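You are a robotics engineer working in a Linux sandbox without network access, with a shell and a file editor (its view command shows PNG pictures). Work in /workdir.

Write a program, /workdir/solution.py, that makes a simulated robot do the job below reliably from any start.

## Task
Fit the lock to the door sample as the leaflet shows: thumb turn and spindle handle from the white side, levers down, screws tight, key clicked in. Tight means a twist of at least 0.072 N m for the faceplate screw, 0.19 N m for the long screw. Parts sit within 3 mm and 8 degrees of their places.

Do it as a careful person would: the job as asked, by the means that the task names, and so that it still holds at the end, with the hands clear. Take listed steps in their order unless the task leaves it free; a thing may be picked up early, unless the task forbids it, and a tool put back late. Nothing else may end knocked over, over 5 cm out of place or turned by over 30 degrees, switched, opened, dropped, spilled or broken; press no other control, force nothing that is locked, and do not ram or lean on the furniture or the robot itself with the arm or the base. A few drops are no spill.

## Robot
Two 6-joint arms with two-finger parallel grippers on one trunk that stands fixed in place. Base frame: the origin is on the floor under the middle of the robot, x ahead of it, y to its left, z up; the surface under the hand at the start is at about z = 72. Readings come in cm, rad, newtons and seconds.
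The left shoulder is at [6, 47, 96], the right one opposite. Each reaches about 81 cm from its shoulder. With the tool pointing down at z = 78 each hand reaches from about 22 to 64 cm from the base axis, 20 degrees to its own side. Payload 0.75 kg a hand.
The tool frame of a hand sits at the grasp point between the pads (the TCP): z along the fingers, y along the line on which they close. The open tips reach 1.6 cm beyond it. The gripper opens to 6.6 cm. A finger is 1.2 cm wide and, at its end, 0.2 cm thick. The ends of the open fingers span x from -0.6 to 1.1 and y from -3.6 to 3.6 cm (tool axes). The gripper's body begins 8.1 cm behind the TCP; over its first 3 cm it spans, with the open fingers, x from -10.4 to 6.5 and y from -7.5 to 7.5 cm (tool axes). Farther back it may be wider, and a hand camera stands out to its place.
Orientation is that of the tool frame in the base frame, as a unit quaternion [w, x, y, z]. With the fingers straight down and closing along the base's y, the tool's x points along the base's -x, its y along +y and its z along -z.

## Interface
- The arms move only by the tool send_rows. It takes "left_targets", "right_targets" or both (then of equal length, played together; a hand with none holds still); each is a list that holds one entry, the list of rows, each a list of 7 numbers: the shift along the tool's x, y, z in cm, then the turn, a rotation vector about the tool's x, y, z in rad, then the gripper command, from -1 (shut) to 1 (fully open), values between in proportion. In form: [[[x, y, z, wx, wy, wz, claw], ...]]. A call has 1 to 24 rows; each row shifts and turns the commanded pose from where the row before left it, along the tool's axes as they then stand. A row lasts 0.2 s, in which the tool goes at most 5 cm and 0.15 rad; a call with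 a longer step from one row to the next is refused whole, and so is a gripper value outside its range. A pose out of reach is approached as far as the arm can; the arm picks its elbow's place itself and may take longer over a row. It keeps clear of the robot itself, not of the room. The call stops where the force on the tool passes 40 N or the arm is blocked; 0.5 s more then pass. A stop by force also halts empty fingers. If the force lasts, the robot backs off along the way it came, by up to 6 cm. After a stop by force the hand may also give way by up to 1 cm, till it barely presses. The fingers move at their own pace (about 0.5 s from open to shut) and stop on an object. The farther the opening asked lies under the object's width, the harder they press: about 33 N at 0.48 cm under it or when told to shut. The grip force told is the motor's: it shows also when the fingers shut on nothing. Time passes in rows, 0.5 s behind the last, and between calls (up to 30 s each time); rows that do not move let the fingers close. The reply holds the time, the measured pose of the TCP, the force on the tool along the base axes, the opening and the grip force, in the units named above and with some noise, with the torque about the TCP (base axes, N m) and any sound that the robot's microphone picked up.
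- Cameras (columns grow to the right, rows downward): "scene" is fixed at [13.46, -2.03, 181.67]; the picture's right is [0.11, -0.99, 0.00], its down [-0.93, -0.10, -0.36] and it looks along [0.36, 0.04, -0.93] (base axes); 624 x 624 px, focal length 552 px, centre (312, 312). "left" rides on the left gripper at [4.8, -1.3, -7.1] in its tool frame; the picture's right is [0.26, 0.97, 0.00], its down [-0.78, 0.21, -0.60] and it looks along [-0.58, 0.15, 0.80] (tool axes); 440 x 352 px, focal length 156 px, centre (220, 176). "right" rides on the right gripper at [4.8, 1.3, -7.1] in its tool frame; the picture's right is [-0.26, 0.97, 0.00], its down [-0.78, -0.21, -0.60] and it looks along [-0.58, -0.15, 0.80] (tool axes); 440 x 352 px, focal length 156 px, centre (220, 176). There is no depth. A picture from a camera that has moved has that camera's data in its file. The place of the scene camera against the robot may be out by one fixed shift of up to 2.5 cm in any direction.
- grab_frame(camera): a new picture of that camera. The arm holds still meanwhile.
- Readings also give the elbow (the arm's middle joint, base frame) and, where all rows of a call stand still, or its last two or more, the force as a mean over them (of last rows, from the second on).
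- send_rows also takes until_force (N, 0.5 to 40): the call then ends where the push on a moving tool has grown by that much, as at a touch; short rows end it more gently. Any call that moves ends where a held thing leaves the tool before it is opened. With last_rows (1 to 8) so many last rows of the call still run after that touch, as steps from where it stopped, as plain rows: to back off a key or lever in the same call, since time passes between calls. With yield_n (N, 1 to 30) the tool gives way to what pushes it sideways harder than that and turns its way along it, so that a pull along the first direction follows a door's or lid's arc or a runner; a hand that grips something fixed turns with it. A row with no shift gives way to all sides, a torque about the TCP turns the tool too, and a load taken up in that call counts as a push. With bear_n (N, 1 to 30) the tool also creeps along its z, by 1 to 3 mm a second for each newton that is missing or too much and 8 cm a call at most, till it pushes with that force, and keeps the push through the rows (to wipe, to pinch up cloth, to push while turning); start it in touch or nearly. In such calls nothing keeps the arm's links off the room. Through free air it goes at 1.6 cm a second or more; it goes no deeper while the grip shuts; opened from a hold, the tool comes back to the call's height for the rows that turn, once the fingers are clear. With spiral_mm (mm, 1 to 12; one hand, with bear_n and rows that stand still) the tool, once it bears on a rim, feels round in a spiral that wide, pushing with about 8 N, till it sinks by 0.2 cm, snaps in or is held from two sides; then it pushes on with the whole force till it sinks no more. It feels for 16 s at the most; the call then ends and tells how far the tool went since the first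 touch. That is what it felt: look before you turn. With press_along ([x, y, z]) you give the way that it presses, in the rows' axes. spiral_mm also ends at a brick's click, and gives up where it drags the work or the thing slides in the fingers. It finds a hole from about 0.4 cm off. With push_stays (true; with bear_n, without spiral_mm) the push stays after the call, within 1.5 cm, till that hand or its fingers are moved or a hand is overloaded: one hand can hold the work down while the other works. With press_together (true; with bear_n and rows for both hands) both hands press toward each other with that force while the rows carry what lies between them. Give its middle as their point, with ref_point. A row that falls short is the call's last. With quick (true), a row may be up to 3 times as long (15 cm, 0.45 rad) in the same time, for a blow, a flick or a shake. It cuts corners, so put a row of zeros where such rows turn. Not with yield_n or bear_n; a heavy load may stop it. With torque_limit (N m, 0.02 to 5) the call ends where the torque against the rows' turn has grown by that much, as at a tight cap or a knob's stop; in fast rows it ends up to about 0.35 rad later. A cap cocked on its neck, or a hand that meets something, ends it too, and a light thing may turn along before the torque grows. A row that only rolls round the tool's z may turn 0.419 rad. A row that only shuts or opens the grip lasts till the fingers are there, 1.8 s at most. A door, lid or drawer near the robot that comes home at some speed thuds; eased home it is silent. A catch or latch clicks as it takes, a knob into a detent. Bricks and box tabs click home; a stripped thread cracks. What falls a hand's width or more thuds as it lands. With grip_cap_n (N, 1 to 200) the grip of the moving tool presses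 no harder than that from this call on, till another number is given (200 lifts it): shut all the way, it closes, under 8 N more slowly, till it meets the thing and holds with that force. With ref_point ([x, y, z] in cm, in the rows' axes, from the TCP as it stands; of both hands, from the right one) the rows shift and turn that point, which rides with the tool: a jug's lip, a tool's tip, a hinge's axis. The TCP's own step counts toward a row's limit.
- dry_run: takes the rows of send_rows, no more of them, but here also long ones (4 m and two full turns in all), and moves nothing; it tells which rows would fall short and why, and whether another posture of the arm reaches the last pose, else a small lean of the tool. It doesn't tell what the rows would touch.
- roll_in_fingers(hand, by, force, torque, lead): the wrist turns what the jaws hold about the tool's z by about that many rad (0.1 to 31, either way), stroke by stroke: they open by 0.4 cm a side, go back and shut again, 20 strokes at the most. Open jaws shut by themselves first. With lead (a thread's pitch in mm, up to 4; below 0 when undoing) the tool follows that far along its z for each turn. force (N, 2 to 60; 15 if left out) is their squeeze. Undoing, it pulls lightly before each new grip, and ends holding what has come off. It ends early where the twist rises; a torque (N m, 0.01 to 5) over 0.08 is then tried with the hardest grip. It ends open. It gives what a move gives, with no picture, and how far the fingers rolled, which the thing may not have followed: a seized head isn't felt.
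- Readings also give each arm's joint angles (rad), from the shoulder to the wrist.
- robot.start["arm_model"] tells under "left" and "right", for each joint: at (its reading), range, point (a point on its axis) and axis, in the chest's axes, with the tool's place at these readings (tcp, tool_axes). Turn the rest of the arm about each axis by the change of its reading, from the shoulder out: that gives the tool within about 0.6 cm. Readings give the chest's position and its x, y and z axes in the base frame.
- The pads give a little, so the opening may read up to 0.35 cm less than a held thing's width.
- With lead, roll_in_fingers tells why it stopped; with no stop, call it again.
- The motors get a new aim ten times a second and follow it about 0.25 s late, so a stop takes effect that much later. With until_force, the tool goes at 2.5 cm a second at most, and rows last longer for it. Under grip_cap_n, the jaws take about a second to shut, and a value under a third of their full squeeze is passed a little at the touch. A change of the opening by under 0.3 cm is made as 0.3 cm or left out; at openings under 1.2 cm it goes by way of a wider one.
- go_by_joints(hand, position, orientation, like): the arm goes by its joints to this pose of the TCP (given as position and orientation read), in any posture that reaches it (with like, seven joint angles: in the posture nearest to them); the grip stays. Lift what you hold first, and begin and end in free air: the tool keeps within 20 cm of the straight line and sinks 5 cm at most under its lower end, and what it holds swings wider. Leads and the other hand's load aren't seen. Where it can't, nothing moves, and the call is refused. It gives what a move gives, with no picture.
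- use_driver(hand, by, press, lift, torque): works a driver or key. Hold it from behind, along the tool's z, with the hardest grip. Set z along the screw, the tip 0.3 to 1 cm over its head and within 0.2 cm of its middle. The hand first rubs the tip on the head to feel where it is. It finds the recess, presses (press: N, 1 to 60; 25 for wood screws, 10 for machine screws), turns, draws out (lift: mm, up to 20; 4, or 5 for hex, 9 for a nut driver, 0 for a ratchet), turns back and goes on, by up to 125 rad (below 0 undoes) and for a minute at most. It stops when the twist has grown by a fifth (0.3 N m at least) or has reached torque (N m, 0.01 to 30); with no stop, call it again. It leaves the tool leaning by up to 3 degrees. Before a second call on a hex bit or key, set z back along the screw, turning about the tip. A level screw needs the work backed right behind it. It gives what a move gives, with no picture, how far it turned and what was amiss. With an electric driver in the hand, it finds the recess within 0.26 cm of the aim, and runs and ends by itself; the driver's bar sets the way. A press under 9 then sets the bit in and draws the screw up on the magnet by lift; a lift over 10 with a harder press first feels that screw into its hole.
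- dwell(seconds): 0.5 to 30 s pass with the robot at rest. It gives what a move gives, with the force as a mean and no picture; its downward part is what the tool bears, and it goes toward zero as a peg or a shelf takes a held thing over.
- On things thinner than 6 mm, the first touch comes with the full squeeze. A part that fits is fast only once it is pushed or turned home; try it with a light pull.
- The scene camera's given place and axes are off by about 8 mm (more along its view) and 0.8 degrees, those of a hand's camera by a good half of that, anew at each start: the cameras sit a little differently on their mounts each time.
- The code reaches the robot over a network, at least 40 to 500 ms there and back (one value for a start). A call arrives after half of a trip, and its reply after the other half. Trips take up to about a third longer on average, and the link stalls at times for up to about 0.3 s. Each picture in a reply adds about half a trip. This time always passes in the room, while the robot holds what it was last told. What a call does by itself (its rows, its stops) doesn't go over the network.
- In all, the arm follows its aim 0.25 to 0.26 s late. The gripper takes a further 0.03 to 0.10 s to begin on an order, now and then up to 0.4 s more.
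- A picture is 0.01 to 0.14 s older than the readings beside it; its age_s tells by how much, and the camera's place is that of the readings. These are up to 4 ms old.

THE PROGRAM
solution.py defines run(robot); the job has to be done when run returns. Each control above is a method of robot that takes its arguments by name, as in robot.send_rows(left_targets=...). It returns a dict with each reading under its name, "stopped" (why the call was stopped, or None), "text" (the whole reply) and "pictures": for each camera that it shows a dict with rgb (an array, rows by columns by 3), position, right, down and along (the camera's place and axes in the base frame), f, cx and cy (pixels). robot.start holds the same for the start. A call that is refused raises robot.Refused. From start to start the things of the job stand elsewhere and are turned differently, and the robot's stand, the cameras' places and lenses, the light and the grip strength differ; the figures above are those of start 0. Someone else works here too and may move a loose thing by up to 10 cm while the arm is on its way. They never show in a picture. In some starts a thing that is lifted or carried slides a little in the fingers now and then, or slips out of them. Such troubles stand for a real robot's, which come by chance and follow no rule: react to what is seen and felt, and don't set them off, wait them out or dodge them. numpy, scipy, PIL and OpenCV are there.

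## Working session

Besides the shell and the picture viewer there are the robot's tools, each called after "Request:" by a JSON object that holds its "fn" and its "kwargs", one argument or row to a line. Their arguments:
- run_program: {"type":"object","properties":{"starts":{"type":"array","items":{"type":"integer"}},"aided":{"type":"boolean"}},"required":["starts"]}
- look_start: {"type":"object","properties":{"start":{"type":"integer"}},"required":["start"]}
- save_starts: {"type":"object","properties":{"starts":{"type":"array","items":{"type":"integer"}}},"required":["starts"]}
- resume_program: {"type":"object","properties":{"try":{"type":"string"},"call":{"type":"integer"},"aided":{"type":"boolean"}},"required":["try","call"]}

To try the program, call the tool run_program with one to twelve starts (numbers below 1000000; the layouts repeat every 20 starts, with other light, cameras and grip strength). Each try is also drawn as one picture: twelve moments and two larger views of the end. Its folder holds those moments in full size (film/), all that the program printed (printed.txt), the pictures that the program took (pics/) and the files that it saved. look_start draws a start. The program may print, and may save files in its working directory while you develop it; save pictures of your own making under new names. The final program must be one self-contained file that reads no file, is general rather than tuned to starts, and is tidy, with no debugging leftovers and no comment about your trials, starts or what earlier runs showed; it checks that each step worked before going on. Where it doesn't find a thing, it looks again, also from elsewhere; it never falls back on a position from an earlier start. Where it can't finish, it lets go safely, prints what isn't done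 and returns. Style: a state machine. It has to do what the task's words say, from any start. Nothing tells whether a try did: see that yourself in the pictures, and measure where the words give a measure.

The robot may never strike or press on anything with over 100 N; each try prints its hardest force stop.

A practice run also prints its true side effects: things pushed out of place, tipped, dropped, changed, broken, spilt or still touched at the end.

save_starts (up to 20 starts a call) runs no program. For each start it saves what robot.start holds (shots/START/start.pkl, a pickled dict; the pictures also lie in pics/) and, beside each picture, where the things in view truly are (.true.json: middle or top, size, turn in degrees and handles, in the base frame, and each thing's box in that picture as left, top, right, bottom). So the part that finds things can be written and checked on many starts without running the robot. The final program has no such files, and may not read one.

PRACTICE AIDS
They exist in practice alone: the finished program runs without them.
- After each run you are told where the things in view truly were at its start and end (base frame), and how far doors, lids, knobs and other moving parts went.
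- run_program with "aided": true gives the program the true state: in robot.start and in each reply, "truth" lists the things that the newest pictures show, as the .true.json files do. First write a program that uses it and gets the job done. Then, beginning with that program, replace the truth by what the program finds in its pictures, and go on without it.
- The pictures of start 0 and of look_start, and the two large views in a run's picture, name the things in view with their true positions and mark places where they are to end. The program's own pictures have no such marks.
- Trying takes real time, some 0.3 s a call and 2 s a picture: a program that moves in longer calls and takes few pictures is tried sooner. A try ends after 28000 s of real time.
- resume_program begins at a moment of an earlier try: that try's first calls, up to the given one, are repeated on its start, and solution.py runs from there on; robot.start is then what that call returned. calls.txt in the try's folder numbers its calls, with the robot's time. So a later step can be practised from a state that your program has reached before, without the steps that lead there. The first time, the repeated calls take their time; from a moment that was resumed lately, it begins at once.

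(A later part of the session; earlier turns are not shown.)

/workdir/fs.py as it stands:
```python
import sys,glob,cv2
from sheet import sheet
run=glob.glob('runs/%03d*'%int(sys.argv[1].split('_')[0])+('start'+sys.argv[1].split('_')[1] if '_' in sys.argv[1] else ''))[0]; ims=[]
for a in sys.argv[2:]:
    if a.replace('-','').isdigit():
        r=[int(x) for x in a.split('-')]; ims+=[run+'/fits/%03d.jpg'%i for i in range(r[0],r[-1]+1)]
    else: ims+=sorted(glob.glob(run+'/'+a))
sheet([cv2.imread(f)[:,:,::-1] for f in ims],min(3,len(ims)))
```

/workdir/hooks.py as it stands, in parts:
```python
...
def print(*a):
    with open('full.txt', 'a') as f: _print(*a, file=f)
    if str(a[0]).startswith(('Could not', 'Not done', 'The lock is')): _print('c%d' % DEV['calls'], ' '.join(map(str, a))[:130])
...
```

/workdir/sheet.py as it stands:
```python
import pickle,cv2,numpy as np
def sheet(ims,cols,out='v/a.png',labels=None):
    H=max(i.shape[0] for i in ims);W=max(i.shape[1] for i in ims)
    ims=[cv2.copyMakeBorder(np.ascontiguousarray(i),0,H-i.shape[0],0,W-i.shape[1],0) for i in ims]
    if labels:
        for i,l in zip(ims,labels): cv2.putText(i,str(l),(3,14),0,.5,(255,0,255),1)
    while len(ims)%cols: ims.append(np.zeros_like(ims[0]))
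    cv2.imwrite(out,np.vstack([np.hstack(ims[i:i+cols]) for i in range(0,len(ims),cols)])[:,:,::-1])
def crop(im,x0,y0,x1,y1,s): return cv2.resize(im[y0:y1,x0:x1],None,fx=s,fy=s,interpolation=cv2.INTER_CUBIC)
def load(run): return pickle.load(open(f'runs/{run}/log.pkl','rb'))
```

View /workdir/runs/109_start150/film.png

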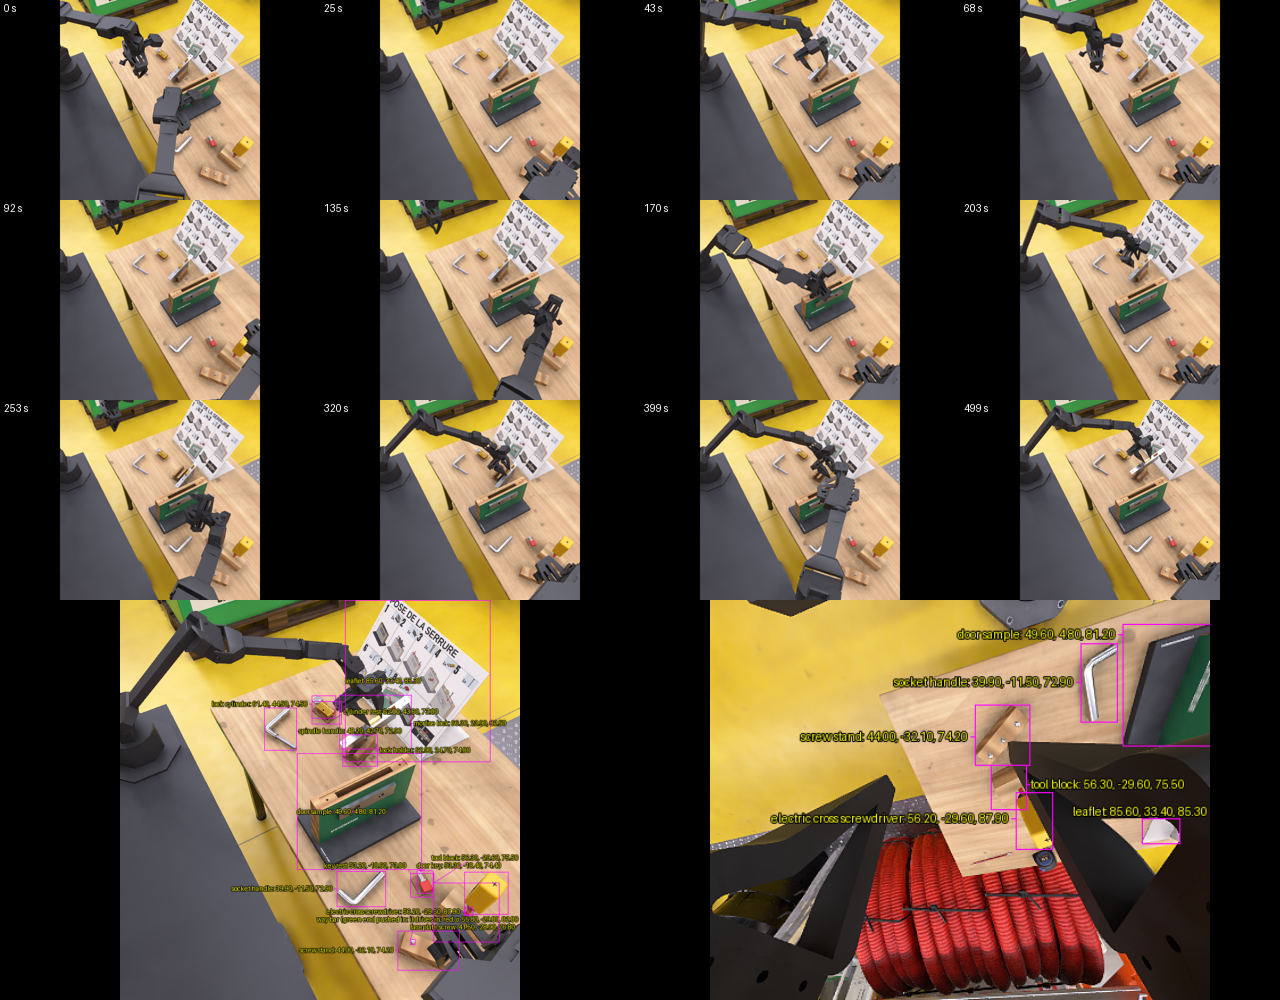

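```bash
cd /workdir && python3 fs.py 109_150 film/09* film/10* film/11* 'pics/21[78]*.png' 'pics/27[01]*.png'; cat src/58_arm*
```

```text
# ----------------------------------------------------------------------------
# One arm: its calibration, its ways through free air and its closed-loop moves.
# ----------------------------------------------------------------------------

class Trouble(Exception):
    """A step did not go as planned."""


class Links(Frame):
    """The chain from shoulder to tool; its error is each joint's offset from its reading."""

    def __init__(self, scene, base, sense):
        super().__init__(scene, base, np.eye(4), np.eye(6) * (1.8 * DEG) ** 2)
        self.sense, self.readings, self.offsets = sense, np.zeros(6), np.zeros(6)

    def own_effect(self):
        return jacobian(self.sense, self.readings + self.offsets)

    def correct(self, step):
        self.offsets = self.offsets + step
        self.local = chain(self.sense, self.readings + self.offsets)[0]


class Friction:
    """Learns by how much each joint's aim must lead it: sag + way * drag."""
    SCATTER = np.array([0.9, 1.5, 2.2, 3, 2.5, 4]) * 1e-3
    SAG_DOUBT, DRAG_DOUBT = np.array([1, 7, 6, 8, 6, 5]) * 1e-3, np.array([0.6, 2.5, 1.2, 1, 1, 1]) * 1e-3

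    def __init__(self):
        self.sag = np.array([0, -13, -3, 0, 0, 0]) * 1e-3
        self.usual = np.array([2.3, 14.5, 7, 2.5, 3, 2]) * 1e-3
        self.drag, self.covariance = self.usual, np.zeros((6, 2, 2))
        self.forget(1.0)

    def forget(self, share):
        self.drag = self.drag + share * (self.usual - self.drag)
        self.covariance *= 1 - share
        self.covariance[:, 0, 0] += share * self.SAG_DOUBT ** 2
        self.covariance[:, 1, 1] += share * self.DRAG_DOUBT ** 2

    def lead(self, ways):
        return self.sag + ways * self.drag

    def learn(self, lags, moved, ways):
        """A joint that moved shows its lead; one that stuck shows only that it needs more."""
        short = np.clip(1.5e-3 - moved * ways, 0, 2.5e-3)
        pattern = np.column_stack([np.ones(6), ways]) * (ways != 0)[:, None]
        cross = np.einsum("jab,jb->ja", self.covariance, pattern)
        sigma = np.sqrt((cross * pattern).sum(1) + self.SCATTER ** 2)
        excess = np.clip((ways * (lags - self.lead(ways)) - short) / sigma, -3, 3)
        beyond = np.sqrt(2 / np.pi) / erfcx(excess / np.sqrt(2))
        surprise, told = np.where(short > 0, [beyond, beyond * (beyond - excess)], [excess, np.ones(6)])
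        gain = cross / sigma[:, None]
        self.sag = self.sag + gain[:, 0] * surprise * ways
        self.drag = np.clip(self.drag + gain[:, 1] * surprise * ways, 0.3 * self.usual, 1.6 * self.usual)
        self.covariance -= told[:, None, None] * gain[:, :, None] * gain[:, None]


class Arm:
    STIFFNESS = np.array([43, 265, 227, 30, 100, 10.0])    # N m / rad
    LEVERS = np.array([60, 55, 40, 14, 22, 10.0])          # about how far the hand goes per rad
    SLACK = doubt(0.07, 0.15, lever=(0, 0, 10))            # what the calibration cannot explain
    SUBSETS = [np.flatnonzero(mask >> np.arange(6) & 1) for mask in range(64)]
    FIXTURES = [(pose((-1, 0, 41)), np.array([18.5, 70, 41.5]), False)]

    def __init__(self, robot, scene, name):
        self.robot, self.scene, self.name = robot, scene, name
        self.sense = -1 if name == "left" else 1
        self.shoulder = pose((6, -47 * self.sense, 96))
        self.base = Frame(scene, None, self.shoulder, doubt(0.4, 0.5))
        self.links = Links(scene, self.base, self.sense)
        self.tool = Frame(scene, self.links, np.eye(4), self.SLACK)
        self.friction, self.claw, self.load, self.backing = Friction(), 1.0, None, None
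        self.read(robot.start)
        self.command, self.aim, self.target = self.measured, self.joints, self.joints
        self.ways = np.zeros(6)
        data = robot.start["pictures"][name]
        view = pose(data["position"], axes(data["along"], data["right"]))
        self.camera = Frame(scene, self.tool, inverse(self.measured) @ view, doubt(0.4, 0.4))
        self.lens = data
        scene.arms.append(self)

    @property
    def other(self):
        return next(arm for arm in self.scene.arms if arm is not self)

    @property
    def joints(self):
        return self.links.readings

    @property
    def holds(self):
        return self.opening > max(self.load.taken["width"] - 0.6, 0.08)

    # Readings

    def read(self, reply):
        w, x, y, z = reply[self.name + "_orientation"]
        self.measured = pose(reply[self.name + "_position"], Rotation.from_quat([x, y, z, w]).as_matrix())
        self.opening = reply[self.name + "_grip_width"]
        joints = np.delete(reply[self.name + "_joint angles"], 2)
        trust = np.repeat([0.12, 0.7], 3)
        miss = trust * difference(self.measured, self.shoulder @ chain(self.sense, joints)[0])
        effect = trust[:, None] * jacobian(self.sense, joints)
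        joints = joints + np.linalg.solve(effect.T @ effect + np.eye(6), effect.T @ miss)
        way = np.abs(joints - self.joints).sum()
        self.links.readings = joints
        self.links.correct(0)
        if way > 0.004:
            self.fade(np.exp(-way / 0.8))
            self.friction.forget(min(0.3 * way + way ** 2, 1.0))

    def fade(self, kept):
        """What was learnt of the slack holds only near the posture where it was seen."""
        slot, covariance = self.tool.slot, self.scene.covariance
        covariance[slot] *= kept
        covariance[:, slot] *= kept
        covariance[slot, slot] += (1 - kept ** 2) * self.SLACK
        self.tool.local = between(np.eye(4), self.tool.local, kept)

    def call(self, method, **arguments):
        reply = method(**arguments)
        for arm in self.scene.arms:
            arm.read(reply)
        return self.listen(reply)

    def listen(self, reply):
        for sound in re.findall(r"\b(click|snap|pop)", reply["text"]):
            self.scene.clicks += sound != "pop"
            if sound != "click":
                self.scene.snapped = sound == "snap"
        return reply

    def look(self):
        return self.masked(self.listen(self.robot.grab_frame(camera=self.name))["pictures"][self.name])

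    def masked(self, data):
        picture = Picture(data, self.camera.pose)
        for side in (-1, 1):
            picture.cover(place(self.tool.pose, finger_hull(self.opening, side)), 2)
        return picture

    # Postures

    def solve(self, tools):
        """Both sets of joint readings at which the tool truly has these poses."""
        return postures(self.sense, inverse(self.base.pose) @ tools @ inverse(self.tool.local)) - self.links.offsets

    def nearest(self, tool, joints):
        options = self.solve(tool)
        options[:, 3::2] = (options[:, 3::2] - joints[3::2] + np.pi) % (2 * np.pi) + joints[3::2] - np.pi
        return options[np.argmin(np.nan_to_num(np.abs(options - joints).sum(1)))]

    def balls(self, joints, opening=None, laden=True):
        """Centres and radii of balls that fill out the arm and its load."""
        tool, _, pivots = chain(self.sense, joints + self.links.offsets)
        shares = np.linspace(0, 1, 6)[:, None]
        centres = [hands(tool, self.opening if opening is None else opening),
                   pivots[..., 2:3, :] * (1 - shares) + pivots[..., 3:4, :] * shares]
        radii = [HAND_RADII, np.full(6, 4.0)]
        if laden and self.load is not None:
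            balls = self.load.shape.balls(self.load.local)
            centres.append(place(tool, balls[:, :3]))
            radii.append(balls[:, 3])
        return place(self.base.pose, np.concatenate(centres, -2)), np.concatenate(radii)

    def solids(self):
        centres, radii = self.balls(self.joints, laden=False)
        return [(pose(centre, self.tool.pose[:3, :3]), np.full(3, 0.75 * radius), False)
                for centre, radius in zip(centres, radii)]

    def span(self, point):
        return np.linalg.norm(flat(point - self.shoulder[:3, 3]), axis=-1)

    def clearance(self, joints, without=(), opening=None, laden=True, alone=False, coming=()):
        """The least gap that the arm leaves in each posture to the bench, the things and the other arm,
        also in the postures that this is coming to."""
        centres, radii = self.balls(joints, opening, laden)
        gap = np.minimum(gaps(centres, radii, self.scene.solids([self.load, *without]) + self.FIXTURES),
                         (centres[..., 2] - radii).min(-1) - self.scene.floor)
        if alone:
            return gap
        for posture in (self.other.joints, *coming):
            others, their_radii = self.other.balls(posture, laden=False)
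            apart = (cdist(centres.reshape(-1, 3), others) - their_radii).min(1).reshape(centres.shape[:-1])
            gap = np.minimum(gap, (apart - radii).min(-1) - 0.5)
        return gap

    def route(self, goal, tilt=180, margin=2.5):
        """Postures that lead to a goal through free air, with the load tilted by no more than asked."""
        start = self.joints
        ends = np.array([start, goal])
        allowed = np.minimum(self.clearance(ends) - 0.3, margin)
        if leeway(goal) < -0.1 or allowed[1] < -1:
            raise Trouble(f"something is in the {self.name} arm's way")
        up = chain(self.sense, start)[0][2, :3]

        def clear(joints):
            away = np.abs((joints[:, None] - ends) * self.LEVERS).sum(2)
            upright = chain(self.sense, joints)[0][:, 2, :3] @ up >= np.cos(min(tilt, 180) * DEG) - 1e-9
            return upright & (self.clearance(joints) > np.minimum((allowed + 0.08 * away).min(1), margin))

        def free(a, b):
            return clear(np.linspace(a, b, int(np.abs((b - a) * self.LEVERS).sum() / 2.5) + 3)).all()

        if free(start, goal):
            return [goal]
        samples = start + np.clip(RANDOM.uniform(-0.3, 1.3, (500, 1)), 0, 1) * (goal - start)
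        scatter, upward = [0.3, 0.3, 0.4, 0.4, 0.4, 0.4], [0, -0.6, 0.1, 0, 0.2, 0]
        samples += RANDOM.uniform(0, 1, (500, 1)) * (RANDOM.normal(size=(500, 6)) * scatter + upward)
        samples = samples[leeway(samples) > 0]
        nodes = np.vstack([ends, samples[clear(samples)][:120]])
        lengths, checked = cdist(nodes * self.LEVERS, nodes * self.LEVERS) ** 1.2 + 8, set()
        for _ in range(600):
            distances, before = dijkstra(lengths, indices=0, return_predecessors=True)
            if np.isinf(distances[1]):
                break
            path = [1]
            while path[0]:
                path.insert(0, before[path[0]])
            for a, b in zip(path, path[1:]):
                if (a, b) not in checked and not free(nodes[a], nodes[b]):
                    lengths[a, b] = lengths[b, a] = 0
                    break
                checked.add((a, b))
            else:
                return list(nodes[path[1:]])
        return None

    def vantage(self, points, direction, distance, coming=()):
        """A posture from which the camera sees the points from about that direction and distance."""
        count, middle = 3000, np.mean(points, 0)
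        picture = self.masked(self.lens)
        wander = np.linspace(0, 1, count)[:, None]
        views = unit(unit(direction) + 0.45 * wander * RANDOM.normal(size=(count, 3)))
        ranges = distance * (1 + wander * RANDOM.uniform(size=(count, 1)))
        sides = unit(np.cross(views, RANDOM.normal(size=(count, 3))))
        cameras = np.tile(np.eye(4), (count, 1, 1))
        aside = spin(1, RANDOM.normal(size=count) * 0.2) @ spin(0, RANDOM.uniform(-0.65, -0.2, count))
        cameras[:, :3, :3] = np.stack([sides, np.cross(views, sides), views], 2) @ aside
        cameras[:, :3, 3] = middle - views * ranges
        local = (points - cameras[:, None, :3, 3]) @ cameras[:, :3, :3]
        pixels = picture.centre + picture.f * local[..., :2] / np.maximum(local[..., 2:], 0.1)
        shown = np.mean([picture.shows(pixels + [0, shift], 15) for shift in (0, 15)], (0, 2))
        joints = self.solve(cameras @ inverse(self.camera.local))
        cost = (8 * (1 - shown) + 3 * np.linalg.norm(views - unit(direction), axis=1) + 2 * ranges[:, 0] / distance
                + 0.008 * np.abs((joints - self.joints) * self.LEVERS).sum(-1) + 0.15 * np.abs(joints[..., 3]))
        cost[(leeway(joints) < 0.03) | (np.abs(joints[..., 4]) < 0.2)] = np.inf
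        cost, joints, free = cost.ravel(), joints.reshape(-1, 6), []
        order = np.argsort(cost)[:np.isfinite(cost).sum()]
        while len(order) and len(free) < 25:
            free += list(order[:200][self.clearance(joints[order[:200]], coming=coming) > 2.2][:25])
            order = order[200:]
        if not free:
            raise Trouble(f"the {self.name} arm finds no place to look from")
        solids = self.other.solids()
        return joints[min(free, key=lambda i: cost[i] + 8 * hidden(cameras[i % count, :3, 3], points, solids).mean())]

    # Moves

    def rows_to(self, aims, pace):
        """Rows that lead the aim through these joint angles, easing off at both ends unless the arm lags far."""
        path, marks = np.array([self.aim, *aims]), [0.0]
        for start, end in zip(path, path[1:]):
            tools = chain(self.sense, np.linspace(start, end, 5))[0]
            motion = np.array([difference(b, a) for a, b in zip(tools, tools[1:])])
            marks.append(marks[-1] + max(4 * np.linalg.norm(motion[:, :3], axis=1).max(), 1e-3,
                                         4 * np.linalg.norm(motion[:, 3:], axis=1).max() / 0.03,
                                         np.abs(end - start).max() / 0.035))
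        stops, lag = [0.0], np.abs((self.aim - self.joints) * self.LEVERS).max()
        while stops[-1] < marks[-1]:
            done, left = stops[-1], marks[-1] - stops[-1]
            eased = max(min(0.5 + 0.7 * done, 0.15 + 0.55 * left), lag - 4.5)
            stops.append(min(done + min(pace, eased), marks[-1]))
        stops = sorted({*stops[1:], *np.array(marks[1:])[np.diff(marks) > 2 * pace]})
        aims = np.column_stack([np.interp(stops, marks, angles) for angles in path.T])
        rows = []
        for tool in self.shoulder @ chain(self.sense, aims)[0]:
            change = inverse(self.command) @ tool
            shift, twist = change[:3, 3].round(2), turn_vector(change[:3, :3]).round(4)
            self.command = self.command @ pose(shift, turn(twist))
            rows.append([*shift.tolist(), *twist.tolist(), self.claw])
        self.aim = path[-1]
        return rows

    def send(self, rows):
        for first in range(0, len(rows), 24):
            reply = self.call(self.robot.send_rows, **{self.name + "_targets": [rows[first:first + 24]]})
            if reply["stopped"] or "out of reach" in reply["text"]:
                self.rest()
                if reply["stopped"]:
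                    raise Trouble(reply["stopped"])
                return

    def rest(self):
        """Sets the aim to where the arm is; so it is known again after a move that was cut short."""
        self.target, self.ways = self.joints, np.zeros(6)
        self.aim = self.joints + self.friction.sag + self.give(self.joints)
        self.command = self.shoulder @ chain(self.sense, self.aim)[0]
        x, y, z, w = Rotation.from_matrix(self.command[:3, :3]).as_quat().tolist()
        goal = dict(hand=self.name, position=self.command[:3, 3].tolist(), orientation=[w, x, y, z],
                    like=np.insert(self.aim, 2, 0).tolist())
        try:
            self.call(self.robot.go_by_joints, **goal)
        except self.robot.Refused:
            self.other.relax()
            self.call(self.robot.go_by_joints, **goal)

    def give(self, joints, force=np.zeros(3)):
        """How far the soft joints yield when the tool bears its load and pushes with a force."""
        effect = jacobian(self.sense, joints)
        torques = force @ effect[:3]
        if self.load is not None:
            lever = chain(self.sense, joints)[0][:3, :3] @ place(self.load.local, self.load.centre)
            torques = torques + self.load.weight * (carry(lever) @ effect)[2]
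        return torques / 100 / self.STIFFNESS

    def follow(self, targets, pace=4.0, force=np.zeros(3), free=True):
        """Leads the joints through these readings, the tool pushing with a force."""
        before, aims = self.joints, []
        for target in targets:
            step = target - self.target
            self.ways = np.where(np.abs(step) > 0.004 * np.abs(step).max(), np.sign(step), self.ways)
            is_long = np.abs(step * self.LEVERS).sum() > 5
            for stop in ([target - 0.98 * step, target] if is_long else [target]):
                aims.append(stop + self.friction.lead(self.ways) + self.give(stop, force))
            self.target = target
        self.send(self.rows_to(aims, pace))
        if free:
            self.friction.learn(self.aim - self.joints - self.give(self.joints), self.joints - before, self.ways)

    def travel(self, goal, pace=4.0, tilt=180):
        for _ in range(4):
            route = self.route(goal, tilt) or self.route(goal, 2 * tilt) or self.route(goal, margin=1.5)
            if route is None:
                break
            self.follow(route, pace)
            if np.abs(self.joints - goal).max() < 0.1:
                return
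            self.rest()
        raise Trouble(f"the {self.name} arm finds no free way")

    def track(self, tools):
        """The joint readings along tool poses, going on from the last target."""
        targets = [self.target]
        for tool in tools:
            targets.append(self.nearest(tool, targets[-1]))
            if leeway(targets[-1]) < -0.04:
                raise Trouble(f"the {self.name} arm cannot reach that far")
        return targets[1:]

    def line(self, goal, pace=1.5, free=True):
        """Moves the tool straight to a pose."""
        start, self.target = self.tool.pose, self.joints
        step = difference(goal, start)
        count = int(max(np.linalg.norm(step[:3]), 25 * np.linalg.norm(step[3:])) / pace) + 1
        self.follow(self.track([between(start, goal, (i + 1) / count) for i in range(count)]), free=free)

    def settle(self, goal, tolerance, tries=10, free=True):
        """Brings the tool to a pose within a covariance, each time by the joints that spoil the least."""
        weight = np.linalg.cholesky(np.linalg.inv(tolerance)).T
        for _ in range(tries):
            miss = weight @ difference(goal, self.tool.pose)
            if np.linalg.norm(miss) < 1:
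                return True
            effect = weight @ self.tool.effect()[:, self.links.slot]
            noise = ((effect * Friction.SCATTER) ** 2).sum(0)
            options = []
            for subset in self.SUBSETS[1:]:
                part, step = effect[:, subset], np.zeros(6)
                step[subset] = np.linalg.solve(part.T @ part + 200 * np.eye(len(subset)), part.T @ miss)
                options.append((((miss - effect @ step) ** 2).sum() + noise[subset].sum(), step))
            step = min(options, key=lambda option: option[0])[1]
            self.target, self.ways = self.joints, np.zeros(6)
            self.follow([self.joints + step], free=free)
        return np.linalg.norm(weight @ difference(goal, self.tool.pose)) < 1

    def lean(self, goal, way, force=np.zeros(3)):
        """Aims the tool at a pose that it nears along a way, to push with a force there.
        On a level way, a joint that has run on too far is led back."""
        before, target = self.track([shifted(goal, -0.1 * way), goal])
        astray = (np.abs(target - self.joints) * self.LEVERS > 0.2) & (abs(way[2]) < 0.5)
        self.target = np.where(astray, self.joints, before)
        self.follow([target], force=force, free=False)

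    def haul(self, goal, limit, stride=0.8, force=np.zeros(3)):
        """Moves the tool straight to a pose against a load, by a force up to a limit; returns the way left."""
        way = unit(goal[:3, 3] - self.tool.pose[:3, 3])
        for _ in range(70):
            left = way @ difference(goal, self.tool.pose)[:3]
            if left < 0.15 or force @ way > limit:
                break
            stop = shifted(goal, -way * max(left - stride, 0))
            self.lean(stop, way, force)
            miss = difference(stop, self.tool.pose)[:3]
            force = force + 1.5 * miss + 1.5 * way * np.clip(miss @ way / min(left, stride), -1, 1)
        return left

    def back_off(self, way=3.5):
        self.line(self.tool.pose @ pose(-way * Z))

    def relax(self, force=np.zeros(3)):
        """Leaves the tool where it is, pushing with no more than a force."""
        self.target, self.ways = self.joints, np.zeros(6)
        self.follow([self.joints], pace=1.5, force=force, free=False)

    def grip(self, opening):
        self.claw = float(np.clip(opening / 3.3 - 1, -1, 1))
        self.send([[0, 0, 0, 0, 0, 0, self.claw]] * 2)
        return self.opening
```

View /workdir/v/a.png

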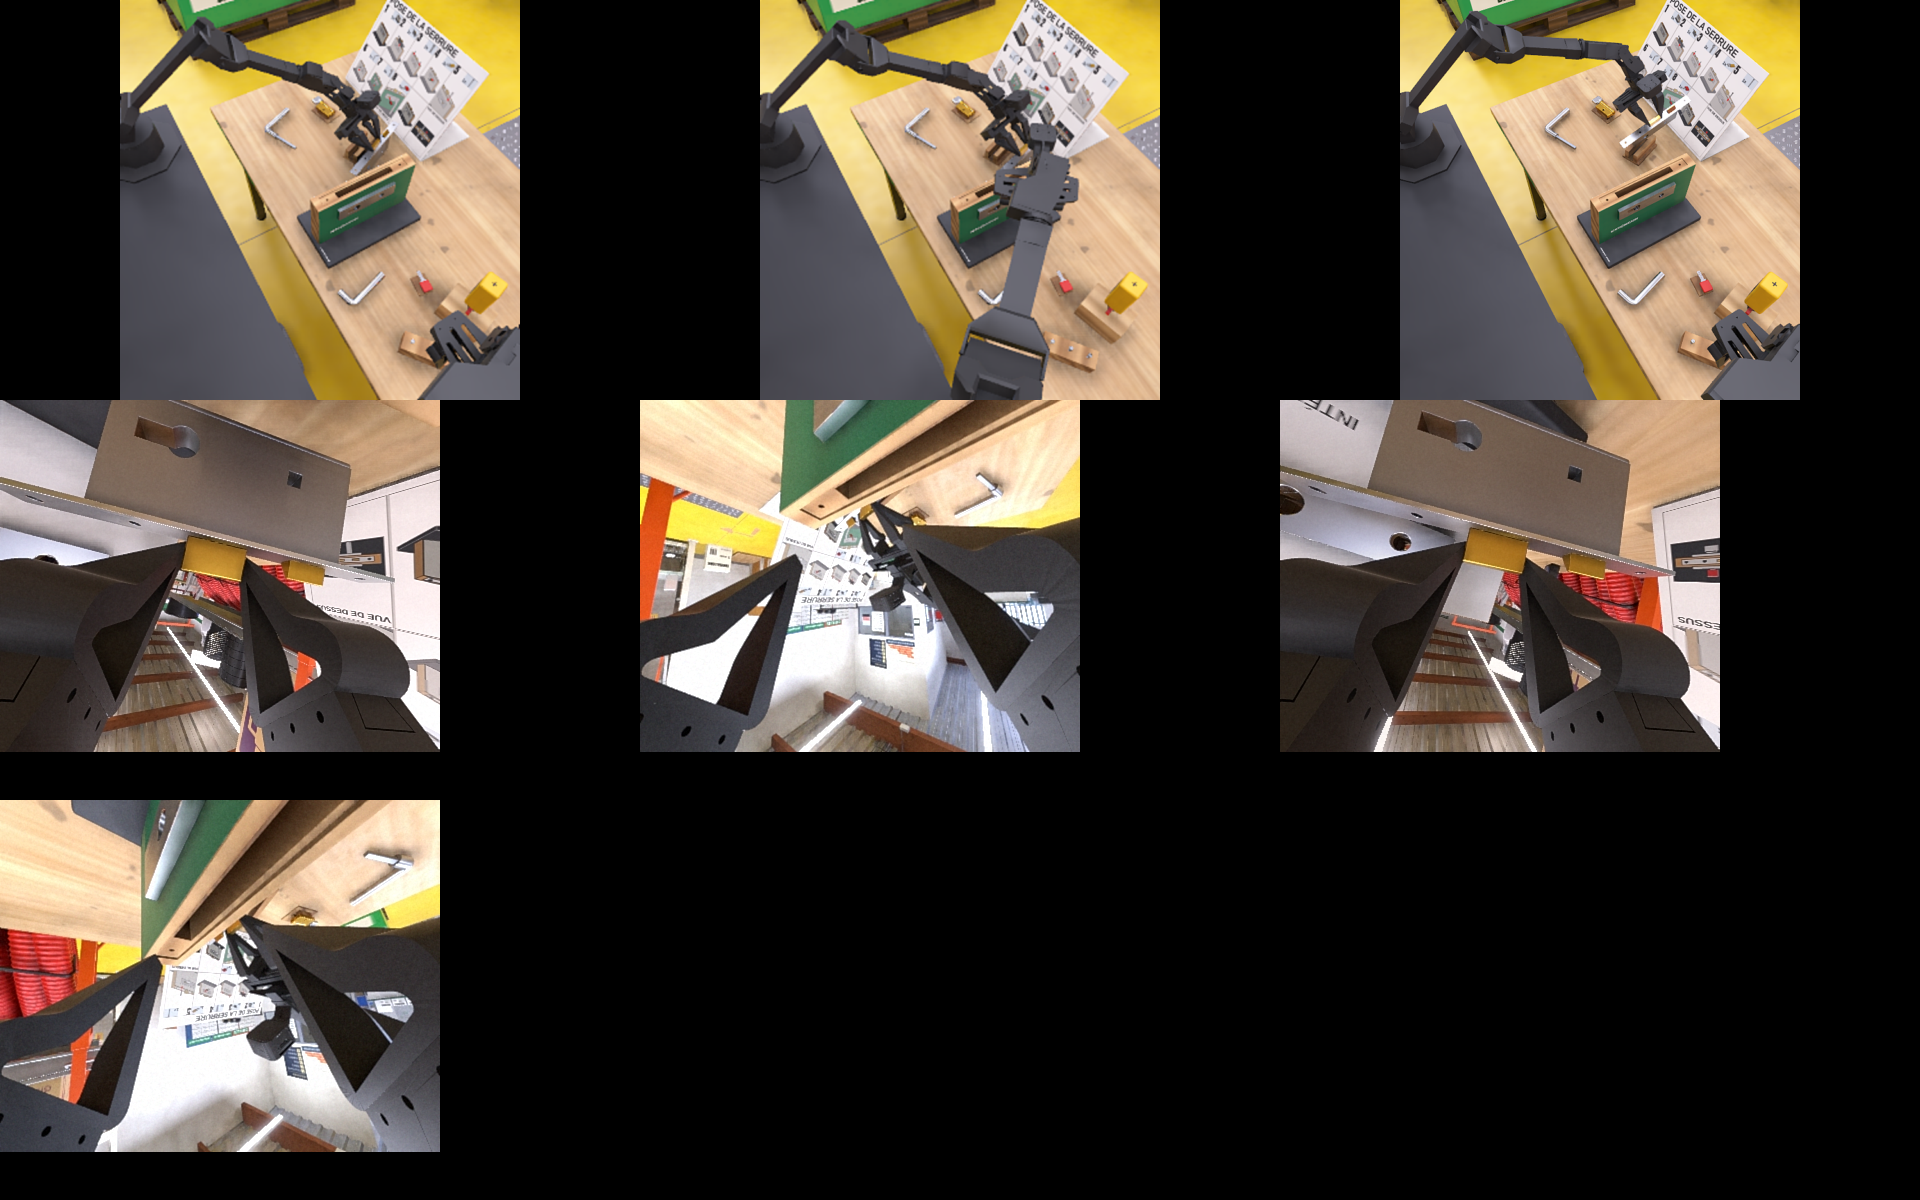

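```bash
cd /workdir && python3 - <<'E'
import pickle,numpy as np
L=pickle.load(open('runs/109_start150/log.pkl','rb'))
print(type(L),len(L)); print(L[163] if not isinstance(L,dict) else list(L)[:5])
E
cat src/55_kin*; cat hooks.py | head -120
```

```text
<class 'list'> 0


# ----------------------------------------------------------------------------
# Kinematics of one arm, for whole arrays of postures at once.
# ----------------------------------------------------------------------------

UPPER_ARM, FOREARM, HAND = np.array([6.0, 0.0, 30.0]), 30.0, 19.98
TOOL_AXES = np.array([[0, 0, 1.0], [0, 1, 0], [-1, 0, 0]])
LOWEST = np.array([-2.9, -1.6, 0.34, -2.95, -1.74, -2.95])
HIGHEST = np.array([2.9, 1.21, 2.75, 2.95, 1.9, 2.95])


def spin(axis, angles):
    """Rotations about one of the three axes."""
    result = np.zeros(np.shape(angles) + (3, 3))
    i, j = (axis + 1) % 3, (axis + 2) % 3
    result[..., axis, axis] = 1
    result[..., i, i] = result[..., j, j] = np.cos(angles)
    result[..., j, i] = np.sin(angles)
    result[..., i, j] = -result[..., j, i]
    return result


def chain(sense, joints):
    """Tool pose against the shoulder, and each joint's axis and pivot. The left arm's sense is -1."""
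    waist, shoulder, elbow, roll, pitch, twist = np.moveaxis(np.asarray(joints, float), -1, 0)
    base = spin(2, sense * waist)
    upper = base @ spin(1, shoulder)
    fore = upper @ spin(1, elbow - np.pi / 2) @ spin(0, sense * roll)
    hand = fore @ spin(1, pitch) @ spin(0, sense * twist)
    bend = upper @ UPPER_ARM
    wrist = bend + FOREARM * fore[..., 0]
    tool = np.zeros(base.shape[:-2] + (4, 4))
    tool[..., :3, :3], tool[..., :3, 3], tool[..., 3, 3] = hand @ TOOL_AXES, wrist + HAND * hand[..., 0], 1
    pivots = np.stack([0 * bend, 0 * bend, bend, wrist, wrist, wrist], -2)
    return tool, np.stack([sense * base[..., 2], base[..., 1], base[..., 1],
                           sense * fore[..., 0], fore[..., 1], sense * hand[..., 0]], -2), pivots


def jacobian(sense, joints):
    tool, directions, pivots = chain(sense, joints)
    return np.vstack([np.cross(directions, tool[:3, 3] - pivots).T, directions.T])


def postures(sense, tool):
    """The two sets of joint angles, wrist bent either way, for tool poses; NaN where out of reach."""
    x, y, z = np.moveaxis(tool[..., :3, 3] - HAND * tool[..., :3, 2], -1, 0)
    upper, lean = np.linalg.norm(UPPER_ARM), np.arctan2(UPPER_ARM[0], UPPER_ARM[2])
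    cosine = (x * x + y * y + z * z - upper ** 2 - FOREARM ** 2) / (2 * upper * FOREARM)
    bend = np.arccos(np.where(np.abs(cosine) <= 1, cosine, np.nan))
    rise = np.arctan2(z, np.hypot(x, y)) + np.arctan2(FOREARM * np.sin(bend), upper + FOREARM * np.cos(bend))
    waist, shoulder, elbow = np.arctan2(y, x), np.pi / 2 - lean - rise, bend + lean
    fore = spin(2, waist) @ spin(1, shoulder + elbow - np.pi / 2)
    wrist = np.swapaxes(fore, -1, -2) @ tool[..., :3, :3] @ TOOL_AXES.T
    return np.array([np.stack([sense * waist, shoulder, elbow,
                               sense * np.arctan2(way * wrist[..., 1, 0], -way * wrist[..., 2, 0]),
                               way * np.arccos(np.clip(wrist[..., 0, 0], -1, 1)),
                               sense * np.arctan2(way * wrist[..., 0, 1], way * wrist[..., 0, 2])], -1)
                     for way in (1, -1)])


def leeway(joints):
    """How far the joints are from their nearest limit; below zero beyond it or out of reach."""
    return np.nan_to_num(np.minimum(joints - LOWEST, HIGHEST - joints).min(-1), nan=-1.0)


def ease(joints):
    """A merit for postures that are far from the limits, the straight wrist and a twisted forearm."""
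    return (8 * np.minimum(leeway(joints), 0.35) + 4 * np.minimum(np.abs(joints[..., 4]), 0.4)
            - 0.15 * np.abs(joints[..., 3]) - 0.1 * np.abs(joints[..., 5]))


def gaps(centres, radii, solids):
    """The least gap between sets of balls and the solids."""
    sets = centres.reshape(-1, *centres.shape[-2:]).astype(np.float32)
    result = np.full(len(sets), np.inf)
    if solids:
        frames = np.array([solid[0] for solid in solids], np.float32)
        halves = np.array([solid[1] for solid in solids], np.float32).T[..., None]
        across = frames[:, :3, :3].transpose(2, 0, 1)
        middles = (across * frames[:, :3, 3]).sum(2, keepdims=True)
        count = 1500 // sets.shape[1] + 1
        for first in range(0, len(sets), count):
            batch = sets[first:first + count]
            beyond = np.abs(across @ batch.reshape(-1, 3).T - middles) - halves
            distance = np.sqrt((np.maximum(beyond, 0) ** 2).sum(0)) + np.minimum(beyond.max(0), 0)
            result[first:first + count] = (distance.min(0).reshape(batch.shape[:2]) - radii).min(1)
    return result.reshape(centres.shape[:-2])


# ---------------- development hooks ----------------
import pickle, io, os, time, traceback, base64
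np.set_printoptions(precision=2, suppress=True, linewidth=170)
DEV = dict(fits=[], calls=0, clock=0, truth={}, shots=[], log=[], pics=[], verbose=False)


_print = print
def print(*a):
    with open('full.txt', 'a') as f: _print(*a, file=f)
    if str(a[0]).startswith(('Could not', 'Not done', 'The lock is')): _print('c%d' % DEV['calls'], ' '.join(map(str, a))[:130])
def brief(*a): print(*a); _print(*a)


class Counted:
    def __init__(s, robot): s._r = robot; s.start = robot.start; s.Refused = robot.Refused
    def __getattr__(s, n):
        f = getattr(s._r, n)
        def g(**k):
            r = f(**k); DEV['calls'] += 1; DEV['clock'] = r.get('clock', DEV.get('clock'))
            for t in r.get('truth') or []: DEV['truth'][t['name']] = t
            if r.get('truth'): DEV['last'] = r['truth']
            if n != 'grab_frame':
                extra = [l for l in r['text'].split('\n') if not l.startswith(('left_', 'right_', 'clock', 'chest', 'truth', 'stops so far', 'left joints allow', 'right joints allow'))]
                if extra: print('  [%d] %s' % (DEV['calls'], ' | '.join(extra)[:400]))
            return r
        return g


class Pk(pickle.Pickler):
    def persistent_id(s, o):
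        if isinstance(o, Counted): return 'robot'
        if isinstance(o, type) and globals().get(o.__name__) is o and o.__module__ == __name__: return o.__name__
    def reducer_override(s, o):
        if type(o).__module__ == __name__ and not isinstance(o, type) and hasattr(o, '__dict__') and not callable(o):
            return object.__new__, (type(o),), o.__dict__
        return NotImplemented


def unpickle(data, robot=None):
    u = pickle.Unpickler(io.BytesIO(data)); u.persistent_load = lambda n: robot if n == 'robot' else globals()[n]
    return u.load()


def checkpoint(job, name):
    keep, job.pictures = job.pictures, []
    with open('ck_%s.pkl' % name, 'wb') as f: Pk(f).dump(dict(job=job, calls=DEV['calls'], truth=DEV['truth'], random=RANDOM.bit_generator.state))
    job.pictures = keep
    print('== %s  call %d  t=%s  cpu %.0f' % (name, DEV['calls'], DEV.get('clock'), time.process_time()))


def fmt(step): return '[%s | %s]' % (' '.join('%.2f' % v for v in step[:3]), ' '.join('%.1f' % v for v in np.degrees(step[3:])))


def draw(picture, shape, where, solids, label):
    S = Sighting(picture, shape, where, solids); H, W = picture.free.shape; px = S.pixels
    box = (0, 0, W, H) if len(px) < 3 else (max(0, int(px[:, 0].min()) - 20), max(0, int(px[:, 1].min()) - 20), min(W, int(px[:, 0].max()) + 20), min(H, int(px[:, 1].max()) + 20))
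    s = min(440 / (box[2] - box[0]), 330 / (box[3] - box[1]))
    im = cv2.resize(picture.rgb.astype(np.uint8)[box[1]:box[3], box[0]:box[2]], None, fx=s, fy=s, interpolation=cv2.INTER_CUBIC)
    if len(px) >= 3:
        o, c = S.measure(2)
        for (u, v), oo, cc in zip(px, o, c):
            cv2.circle(im, (int(((u - box[0] + .5) * s - .5) * 8), int(((v - box[1] + .5) * s - .5) * 8)), 6, (0, 255, 0) if abs(oo) < .8 and cc > .4 else (255, 0, 255), -1, cv2.LINE_AA, 3)
    cv2.putText(im, label, (3, 14), 0, .45, (0, 0, 0), 3); cv2.putText(im, label, (3, 14), 0, .45, (255, 255, 0), 1)
    return im


_fit, _sight = Scene.fit, Scene.sight
def _kept_fit(self, views, thing, *a):
    r = _fit(self, views, thing, *a); DEV['fits'].append(r); return r
def _logged_sight(self, views, thing):
    DEV['fits'] = []; guess = thing.pose; solids = [self.solids(without=[thing]) + arm.other.solids() for arm in views]; tools = [arm.tool.pose for arm in views]
    seen = _sight(self, views, thing); F = DEV['fits']
    wide = len(F) > 1 and F[1][0].support > F[0][0].support + .07; fit, _, spread = F[int(wide)]
    step = fit.steps(guess); n = len(DEV['shots']); chi = np.sqrt(step @ np.linalg.solve(spread, step))
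    if DEV.get('fitlog', False) or wide or not seen or chi > 5:
        print('  fit%d c%d %s %s %.2f/%.0f %s chi %.1f%s%s' % (n, DEV['calls'], ''.join(arm.name[0] for arm in views), thing.name, fit.support, fit.extent, fmt(step[:6]), chi, ' SHIFT(%.2f)' % F[0][0].support if wide else '', '' if seen else ' UNSEEN'))
    os.makedirs('fits', exist_ok=True)
    for i, (arm, picture) in enumerate(views.items()):
        cv2.imwrite('fits/%03d.jpg' % (n + i), draw(picture, thing.shape, fit.poses[i], solids[i], '%d %s %s %.2f' % (n + i, arm.name[0], thing.name, fit.support))[:, :, ::-1], [1, 90]); DEV['shots'].append(n + i)
        DEV['pics'].append(dict(n=n + i, group=n, f=picture.f, rgb=cv2.imencode('.png', picture.rgb.astype(np.uint8))[1] if DEV.get('keep', True) else None, free=np.packbits(picture.free), camera=picture.camera.copy(), name=thing.name, guess=guess, spread=spread, pose=fit.poses[i], support=fit.support, solids=solids[i], arm=arm.name, tool=tools[i]))
    return seen
Scene.fit, Scene.sight = _kept_fit, _logged_sight


def snap(arm, name):
    cv2.imwrite('%s.png' % name, arm.look().rgb.astype(np.uint8)[:, :, ::-1])


def true_pose(name):
    T = DEV['truth']; t = T[name]; c = np.array(t['centre'], float); R = turn(Z * (t['yaw'] + 90) * DEG)
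    if name == 'lock cylinder':
        R = turn(Z * (T['cylinder rest']['yaw'] + 90) * DEG); return pose(c + R @ [.5, -1.45, 0], R)
    if name == 'door key': return pose(c + R @ [0, .15, 0], R)
    if name == 'spindle handle': return pose(c, turn(Z * t['yaw'] * DEG) @ turn(-Y * np.pi / 2)) @ pose((0, 1, 4.95))
    if name == 'socket handle': return pose(c, turn(Z * (t['yaw'] + 180) * DEG) @ turn(Y * np.pi / 2)) @ pose((0, -2.8, 4.95))
    c[2] = {'mortise lock': 80.3, 'electric cross screwdriver': 72.6, 'screw stand': 76.5}.get(name, 72)
    return pose(c, R)


_run, _steps, _Job = run, steps, Job
def steps(job):
    def wrap(state, f):
        def g():
            if state.name == DEV.get('stop'): raise SystemExit
            if getattr(job, 'at', None) != state.name: job.at = state.name; checkpoint(job, state.name)
            f()
        return g
    S = list(_steps(job).items()); first = [s.name for s, _ in S].index(DEV.get('first', 'FIND_DOOR'))
    return {s: wrap(s, f) for s, f in S[first:]}


def run(robot):
    global Job
    robot = Counted(robot)
    for t in robot.start.get('truth') or []: DEV['truth'][t['name']] = t
    try:
        if RESUME:
            saved = unpickle(base64.b64decode(RESUME[min(RESUME, key=lambda t: abs(t - robot.start['clock']))]), robot); job = saved['job']; DEV['calls'] = saved['calls']; DEV['truth'] = saved['truth']; reshape(job); DEV['first'] = job.atTraceback (most recent call last):
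  File "<stdin>", line 3, in <module>
IndexError: list index out of range
```

```bash
cd /workdir && sed -n 120,200p hooks.py; cat e0.py e1.py ld.py; grep -n -A25 "def hands\|^HAND_" src/30_models.py | head -70
```

```text
            saved = unpickle(base64.b64decode(RESUME[min(RESUME, key=lambda t: abs(t - robot.start['clock']))]), robot); job = saved['job']; DEV['calls'] = saved['calls']; DEV['truth'] = saved['truth']; reshape(job); DEV['first'] = job.at
            RANDOM.bit_generator.state = saved['random']
        else:
            job = Job(robot)
        def once(robot):
            global Job
            Job = _Job; return job
        DEV['job'] = job; develop(job); Job = once; _run(robot); checkpoint(job, 'END')
    except SystemExit: pass
    except Exception:
        Job = _Job
        if 'job' in locals(): checkpoint(job, 'fail')
        print(traceback.format_exc()); brief('CRASH', ' > '.join(f.name for f in traceback.extract_tb(__import__('sys').exc_info()[2]) if len(f.name) > 3)[-200:], traceback.format_exc().split('\n')[-2])
    finally:
        pickle.dump(DEV['pics'], open('fits.pkl', 'wb')); pickle.dump(DEV['log'], open('log.pkl', 'wb'))
        print('cpu %.0f rss %d' % (time.process_time(), __import__('resource').getrusage(0).ru_maxrss // 1000))


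_follow = Arm.follow
def _logged_follow(self, targets, *a, **k):
    before = self.joints; r = _follow(self, targets, *a, **k)
    if DEV['verbose']:
        f = lambda v: ' '.join('%5.1f' % x for x in v * 1e3)
        print('   c%d want %s | got %s | lag %s' % (DEV['calls'], f(self.target - before), f(self.joints - before), f(self.aim - self.joints)))
    return r
Arm.follow = _logged_follow

_haul = Arm.haul
def _h(self, goal, *a, **k):
    if self.load is None or self.load.name != 'door sample': return _haul(self, goal, *a, **k)
    L = []; DEV['each'] = lambda arm: L.append('%s~%.0f/F%.0f' % (np.round(difference(goal, arm.tool.pose)[:3], 1).tolist(), np.linalg.norm(arm.command[:3, 3] - arm.measured[:3, 3]), np.linalg.norm(arm.force)))
    try: return _haul(self, goal, *a, **k)
    finally: DEV['each'] = None; print(' hauling', ' '.join(L).replace(', ', ','))
Arm.haul = _h


_read = Arm.read
def _r(self, reply):
    self.force = np.array(reply.get(self.name + "_mean force", reply[self.name + "_contact_force"])); return _read(self, reply)
Arm.read = _r
DEV['last'] = []
def T(*words):
    return [(t['centre'], t.get('yaw'), t.get('tilt')) for t in DEV['last'] if any(w in t['name'] for w in words)]

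def zoom(arm, point, name, r=40):
    p = arm.look(); u, v = p.project(np.asarray(point))[0].astype(int); u, v = np.clip(u, r, 440 - r), np.clip(v, r, 352 - r)
    im = cv2.resize(p.rgb[v - r:v + r, u - r:u + r].astype(np.uint8), (400, 400), interpolation=cv2.INTER_CUBIC)
    cv2.imwrite('%s.png' % name, im[:, :, ::-1])

def reshape(job):
    class R: start = {**job.robot.start, 'pictures': {a.name: a.lens for a in job.scene.arms}}
    keep = dict(DEV); sight, Scene.sight = Scene.sight, lambda *a: None; new = Job(R); Scene.sight = sight
    for a, b in zip(job.scene.frames, new.scene.frames):
        if isinstance(a, Thing):
            for k in ('shape', 'grasps', 'weight', 'centre', 'stances'):
                if hasattr(b, k): setattr(a, k, getattr(b, k))
    for k, v in new.__dict__.items(): job.__dict__.setdefault(k, v)
    job.scene.__dict__.setdefault('snapped', False)
    job.door.shape = door_shape(job.lock.parent is job.door)

def logged(cls, name, after):
    f = getattr(cls, name)
    def g(self, *a, **k):
        r = f(self, *a, **k)
        try: t = after(self, r, *a)
        except Exception as e: t = ' HOOK %s %r' % (name, e)
        if t: print(t)
        return r
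    setattr(cls, name, g)

def desc(tool):
    a = tool[:3, 2]; return '%.0f/%.0f%s' % (np.degrees(np.arctan2(a[1], a[0])), np.degrees(np.arcsin(-a[2])), 'u' if tool[2, 0] > 0 else 'd')

logged(Arm, 'haul', lambda s, r, *a, **k: ' haul left %.2f' % r)
logged(Handling, 'take', lambda s, r, arm, part, grasp, q: ' took %s %s w%.2f %s q%s' % (arm.name[0], part.name, arm.opening, desc(arm.tool.pose), arm.joints.round(1)))
_follow2 = Arm.follow
def _f2(self, targets, pace=4.0, **k):
    before = DEV['course'].miss() if pace < .1 else None; r = _follow2(self, targets, pace, **k)
    if pace < .1: c = DEV['course']; print(' enter', before + [0, 0, c.entry], c.miss() + [0, 0, c.entry], desc(self.tool.pose))
    return r
Arm.follow = _f2
logged(Course, '__init__', lambda s, r, *a, **k: DEV.update(course=s))
logged(Job, 'stir', lambda s, r, c, *a: ' stirred %s -> %s' % (a[0], c.miss()))
logged(Bench, 'see', lambda s, r, arms, *t: t[-1] is s.lock and s.lock.parent is s.door and len(t) == 2 and ' lock at %s' % fmt(difference(s.lock.local, pose(DOOR_TOP * Z))))
def quiet(arm, *words):
    arm.look(); return T(*words)
_lean2 = Arm.lean
def _l2(self, goal, way, force=np.zeros(3)):
    r = _lean2(self, goal, way, force)
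    if DEV.get('each'): DEV['each'](self)
    if DEV.get('course') and self.load is DEV['course'].part:
        m = DEV['course'].miss(); DEV.setdefault('trail', []).append('%.2f@%.0f(%.0f,%.0f)' % (-m[2], np.linalg.norm(force), 10 * m[0], 10 * m[1]))
    return r
Arm.lean = _l2
def trailed(name):
    f = getattr(Job, name)
    def g(self, course, *a, **k):
        DEV['trail'] = []
        try: return f(self, course, *a, **k)
        finally: print(' ' + name, ' '.join(DEV['trail']))
    setattr(Job, name, g)
trailed('slide'); trailed('press'); trailed('draw_bit')
def _tr(self, *a):
    Exception.__init__(self, *a); print(' TROUBLE c%d' % DEV['calls'], *a, '<', ' '.join(f.name for f in traceback.extract_stack()[-2::-1] if len(f.name) > 3 and f.name[0] not in '_<')[:70])
Trouble.__init__ = _tr
logged(Job, 'oversee', lambda s, r, *a: not r and ' BLIND')
logged(Job, 'note', lambda s, r, t, w, *a: ' noted %s %s %.0f' % (t.name, w[:3, 3].round(1), np.degrees(heading(w))))
logged(Job, 'shift_door', lambda s, r, v: ' shifted %s -> %s' % (v[:2], s.door.pose[:2, 3]))
logged(Job, 'squeeze', lambda s, r, c: ' squeezed %s' % c.miss())
logged(Job, 'regain', lambda s, r, a: ' regain %s' % r)
logged(Job, 'fit_level', lambda s, r, a, c, *x, **k: ' final %s' % c.miss())
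logged(Job, 'send_home', lambda s, r, c, *a: ' seat %s %s' % (c.miss(), [t[0] for t in T(c.part.name.split()[0], 'door s')]))
def develop(job): pass
import glob,sys
exec(''.join(open(f).read() for f in sorted(glob.glob('/workdir/src/*.py')))+open('/workdir/hooks.py').read(),globals())
print=_print
def load_ck(p): return unpickle(open(p,'rb').read())['job']
def desc(tool):
    a = tool[:3, 2]; return '%.0f/%.0f%s' % (np.degrees(np.arctan2(a[1], a[0])), np.degrees(np.arcsin(-a[2])), 'u' if tool[2, 0] > 0 else 'd')
235:HAND_CENTRES, HAND_SHIFTS, HAND_RADII = hand_balls()
236-
237-
238:def hands(tools, openings):
239-    """The centres of the gripper's balls at tool poses and openings."""
240-    return place(tools, HAND_CENTRES + np.multiply.outer(openings, HAND_SHIFTS))
```

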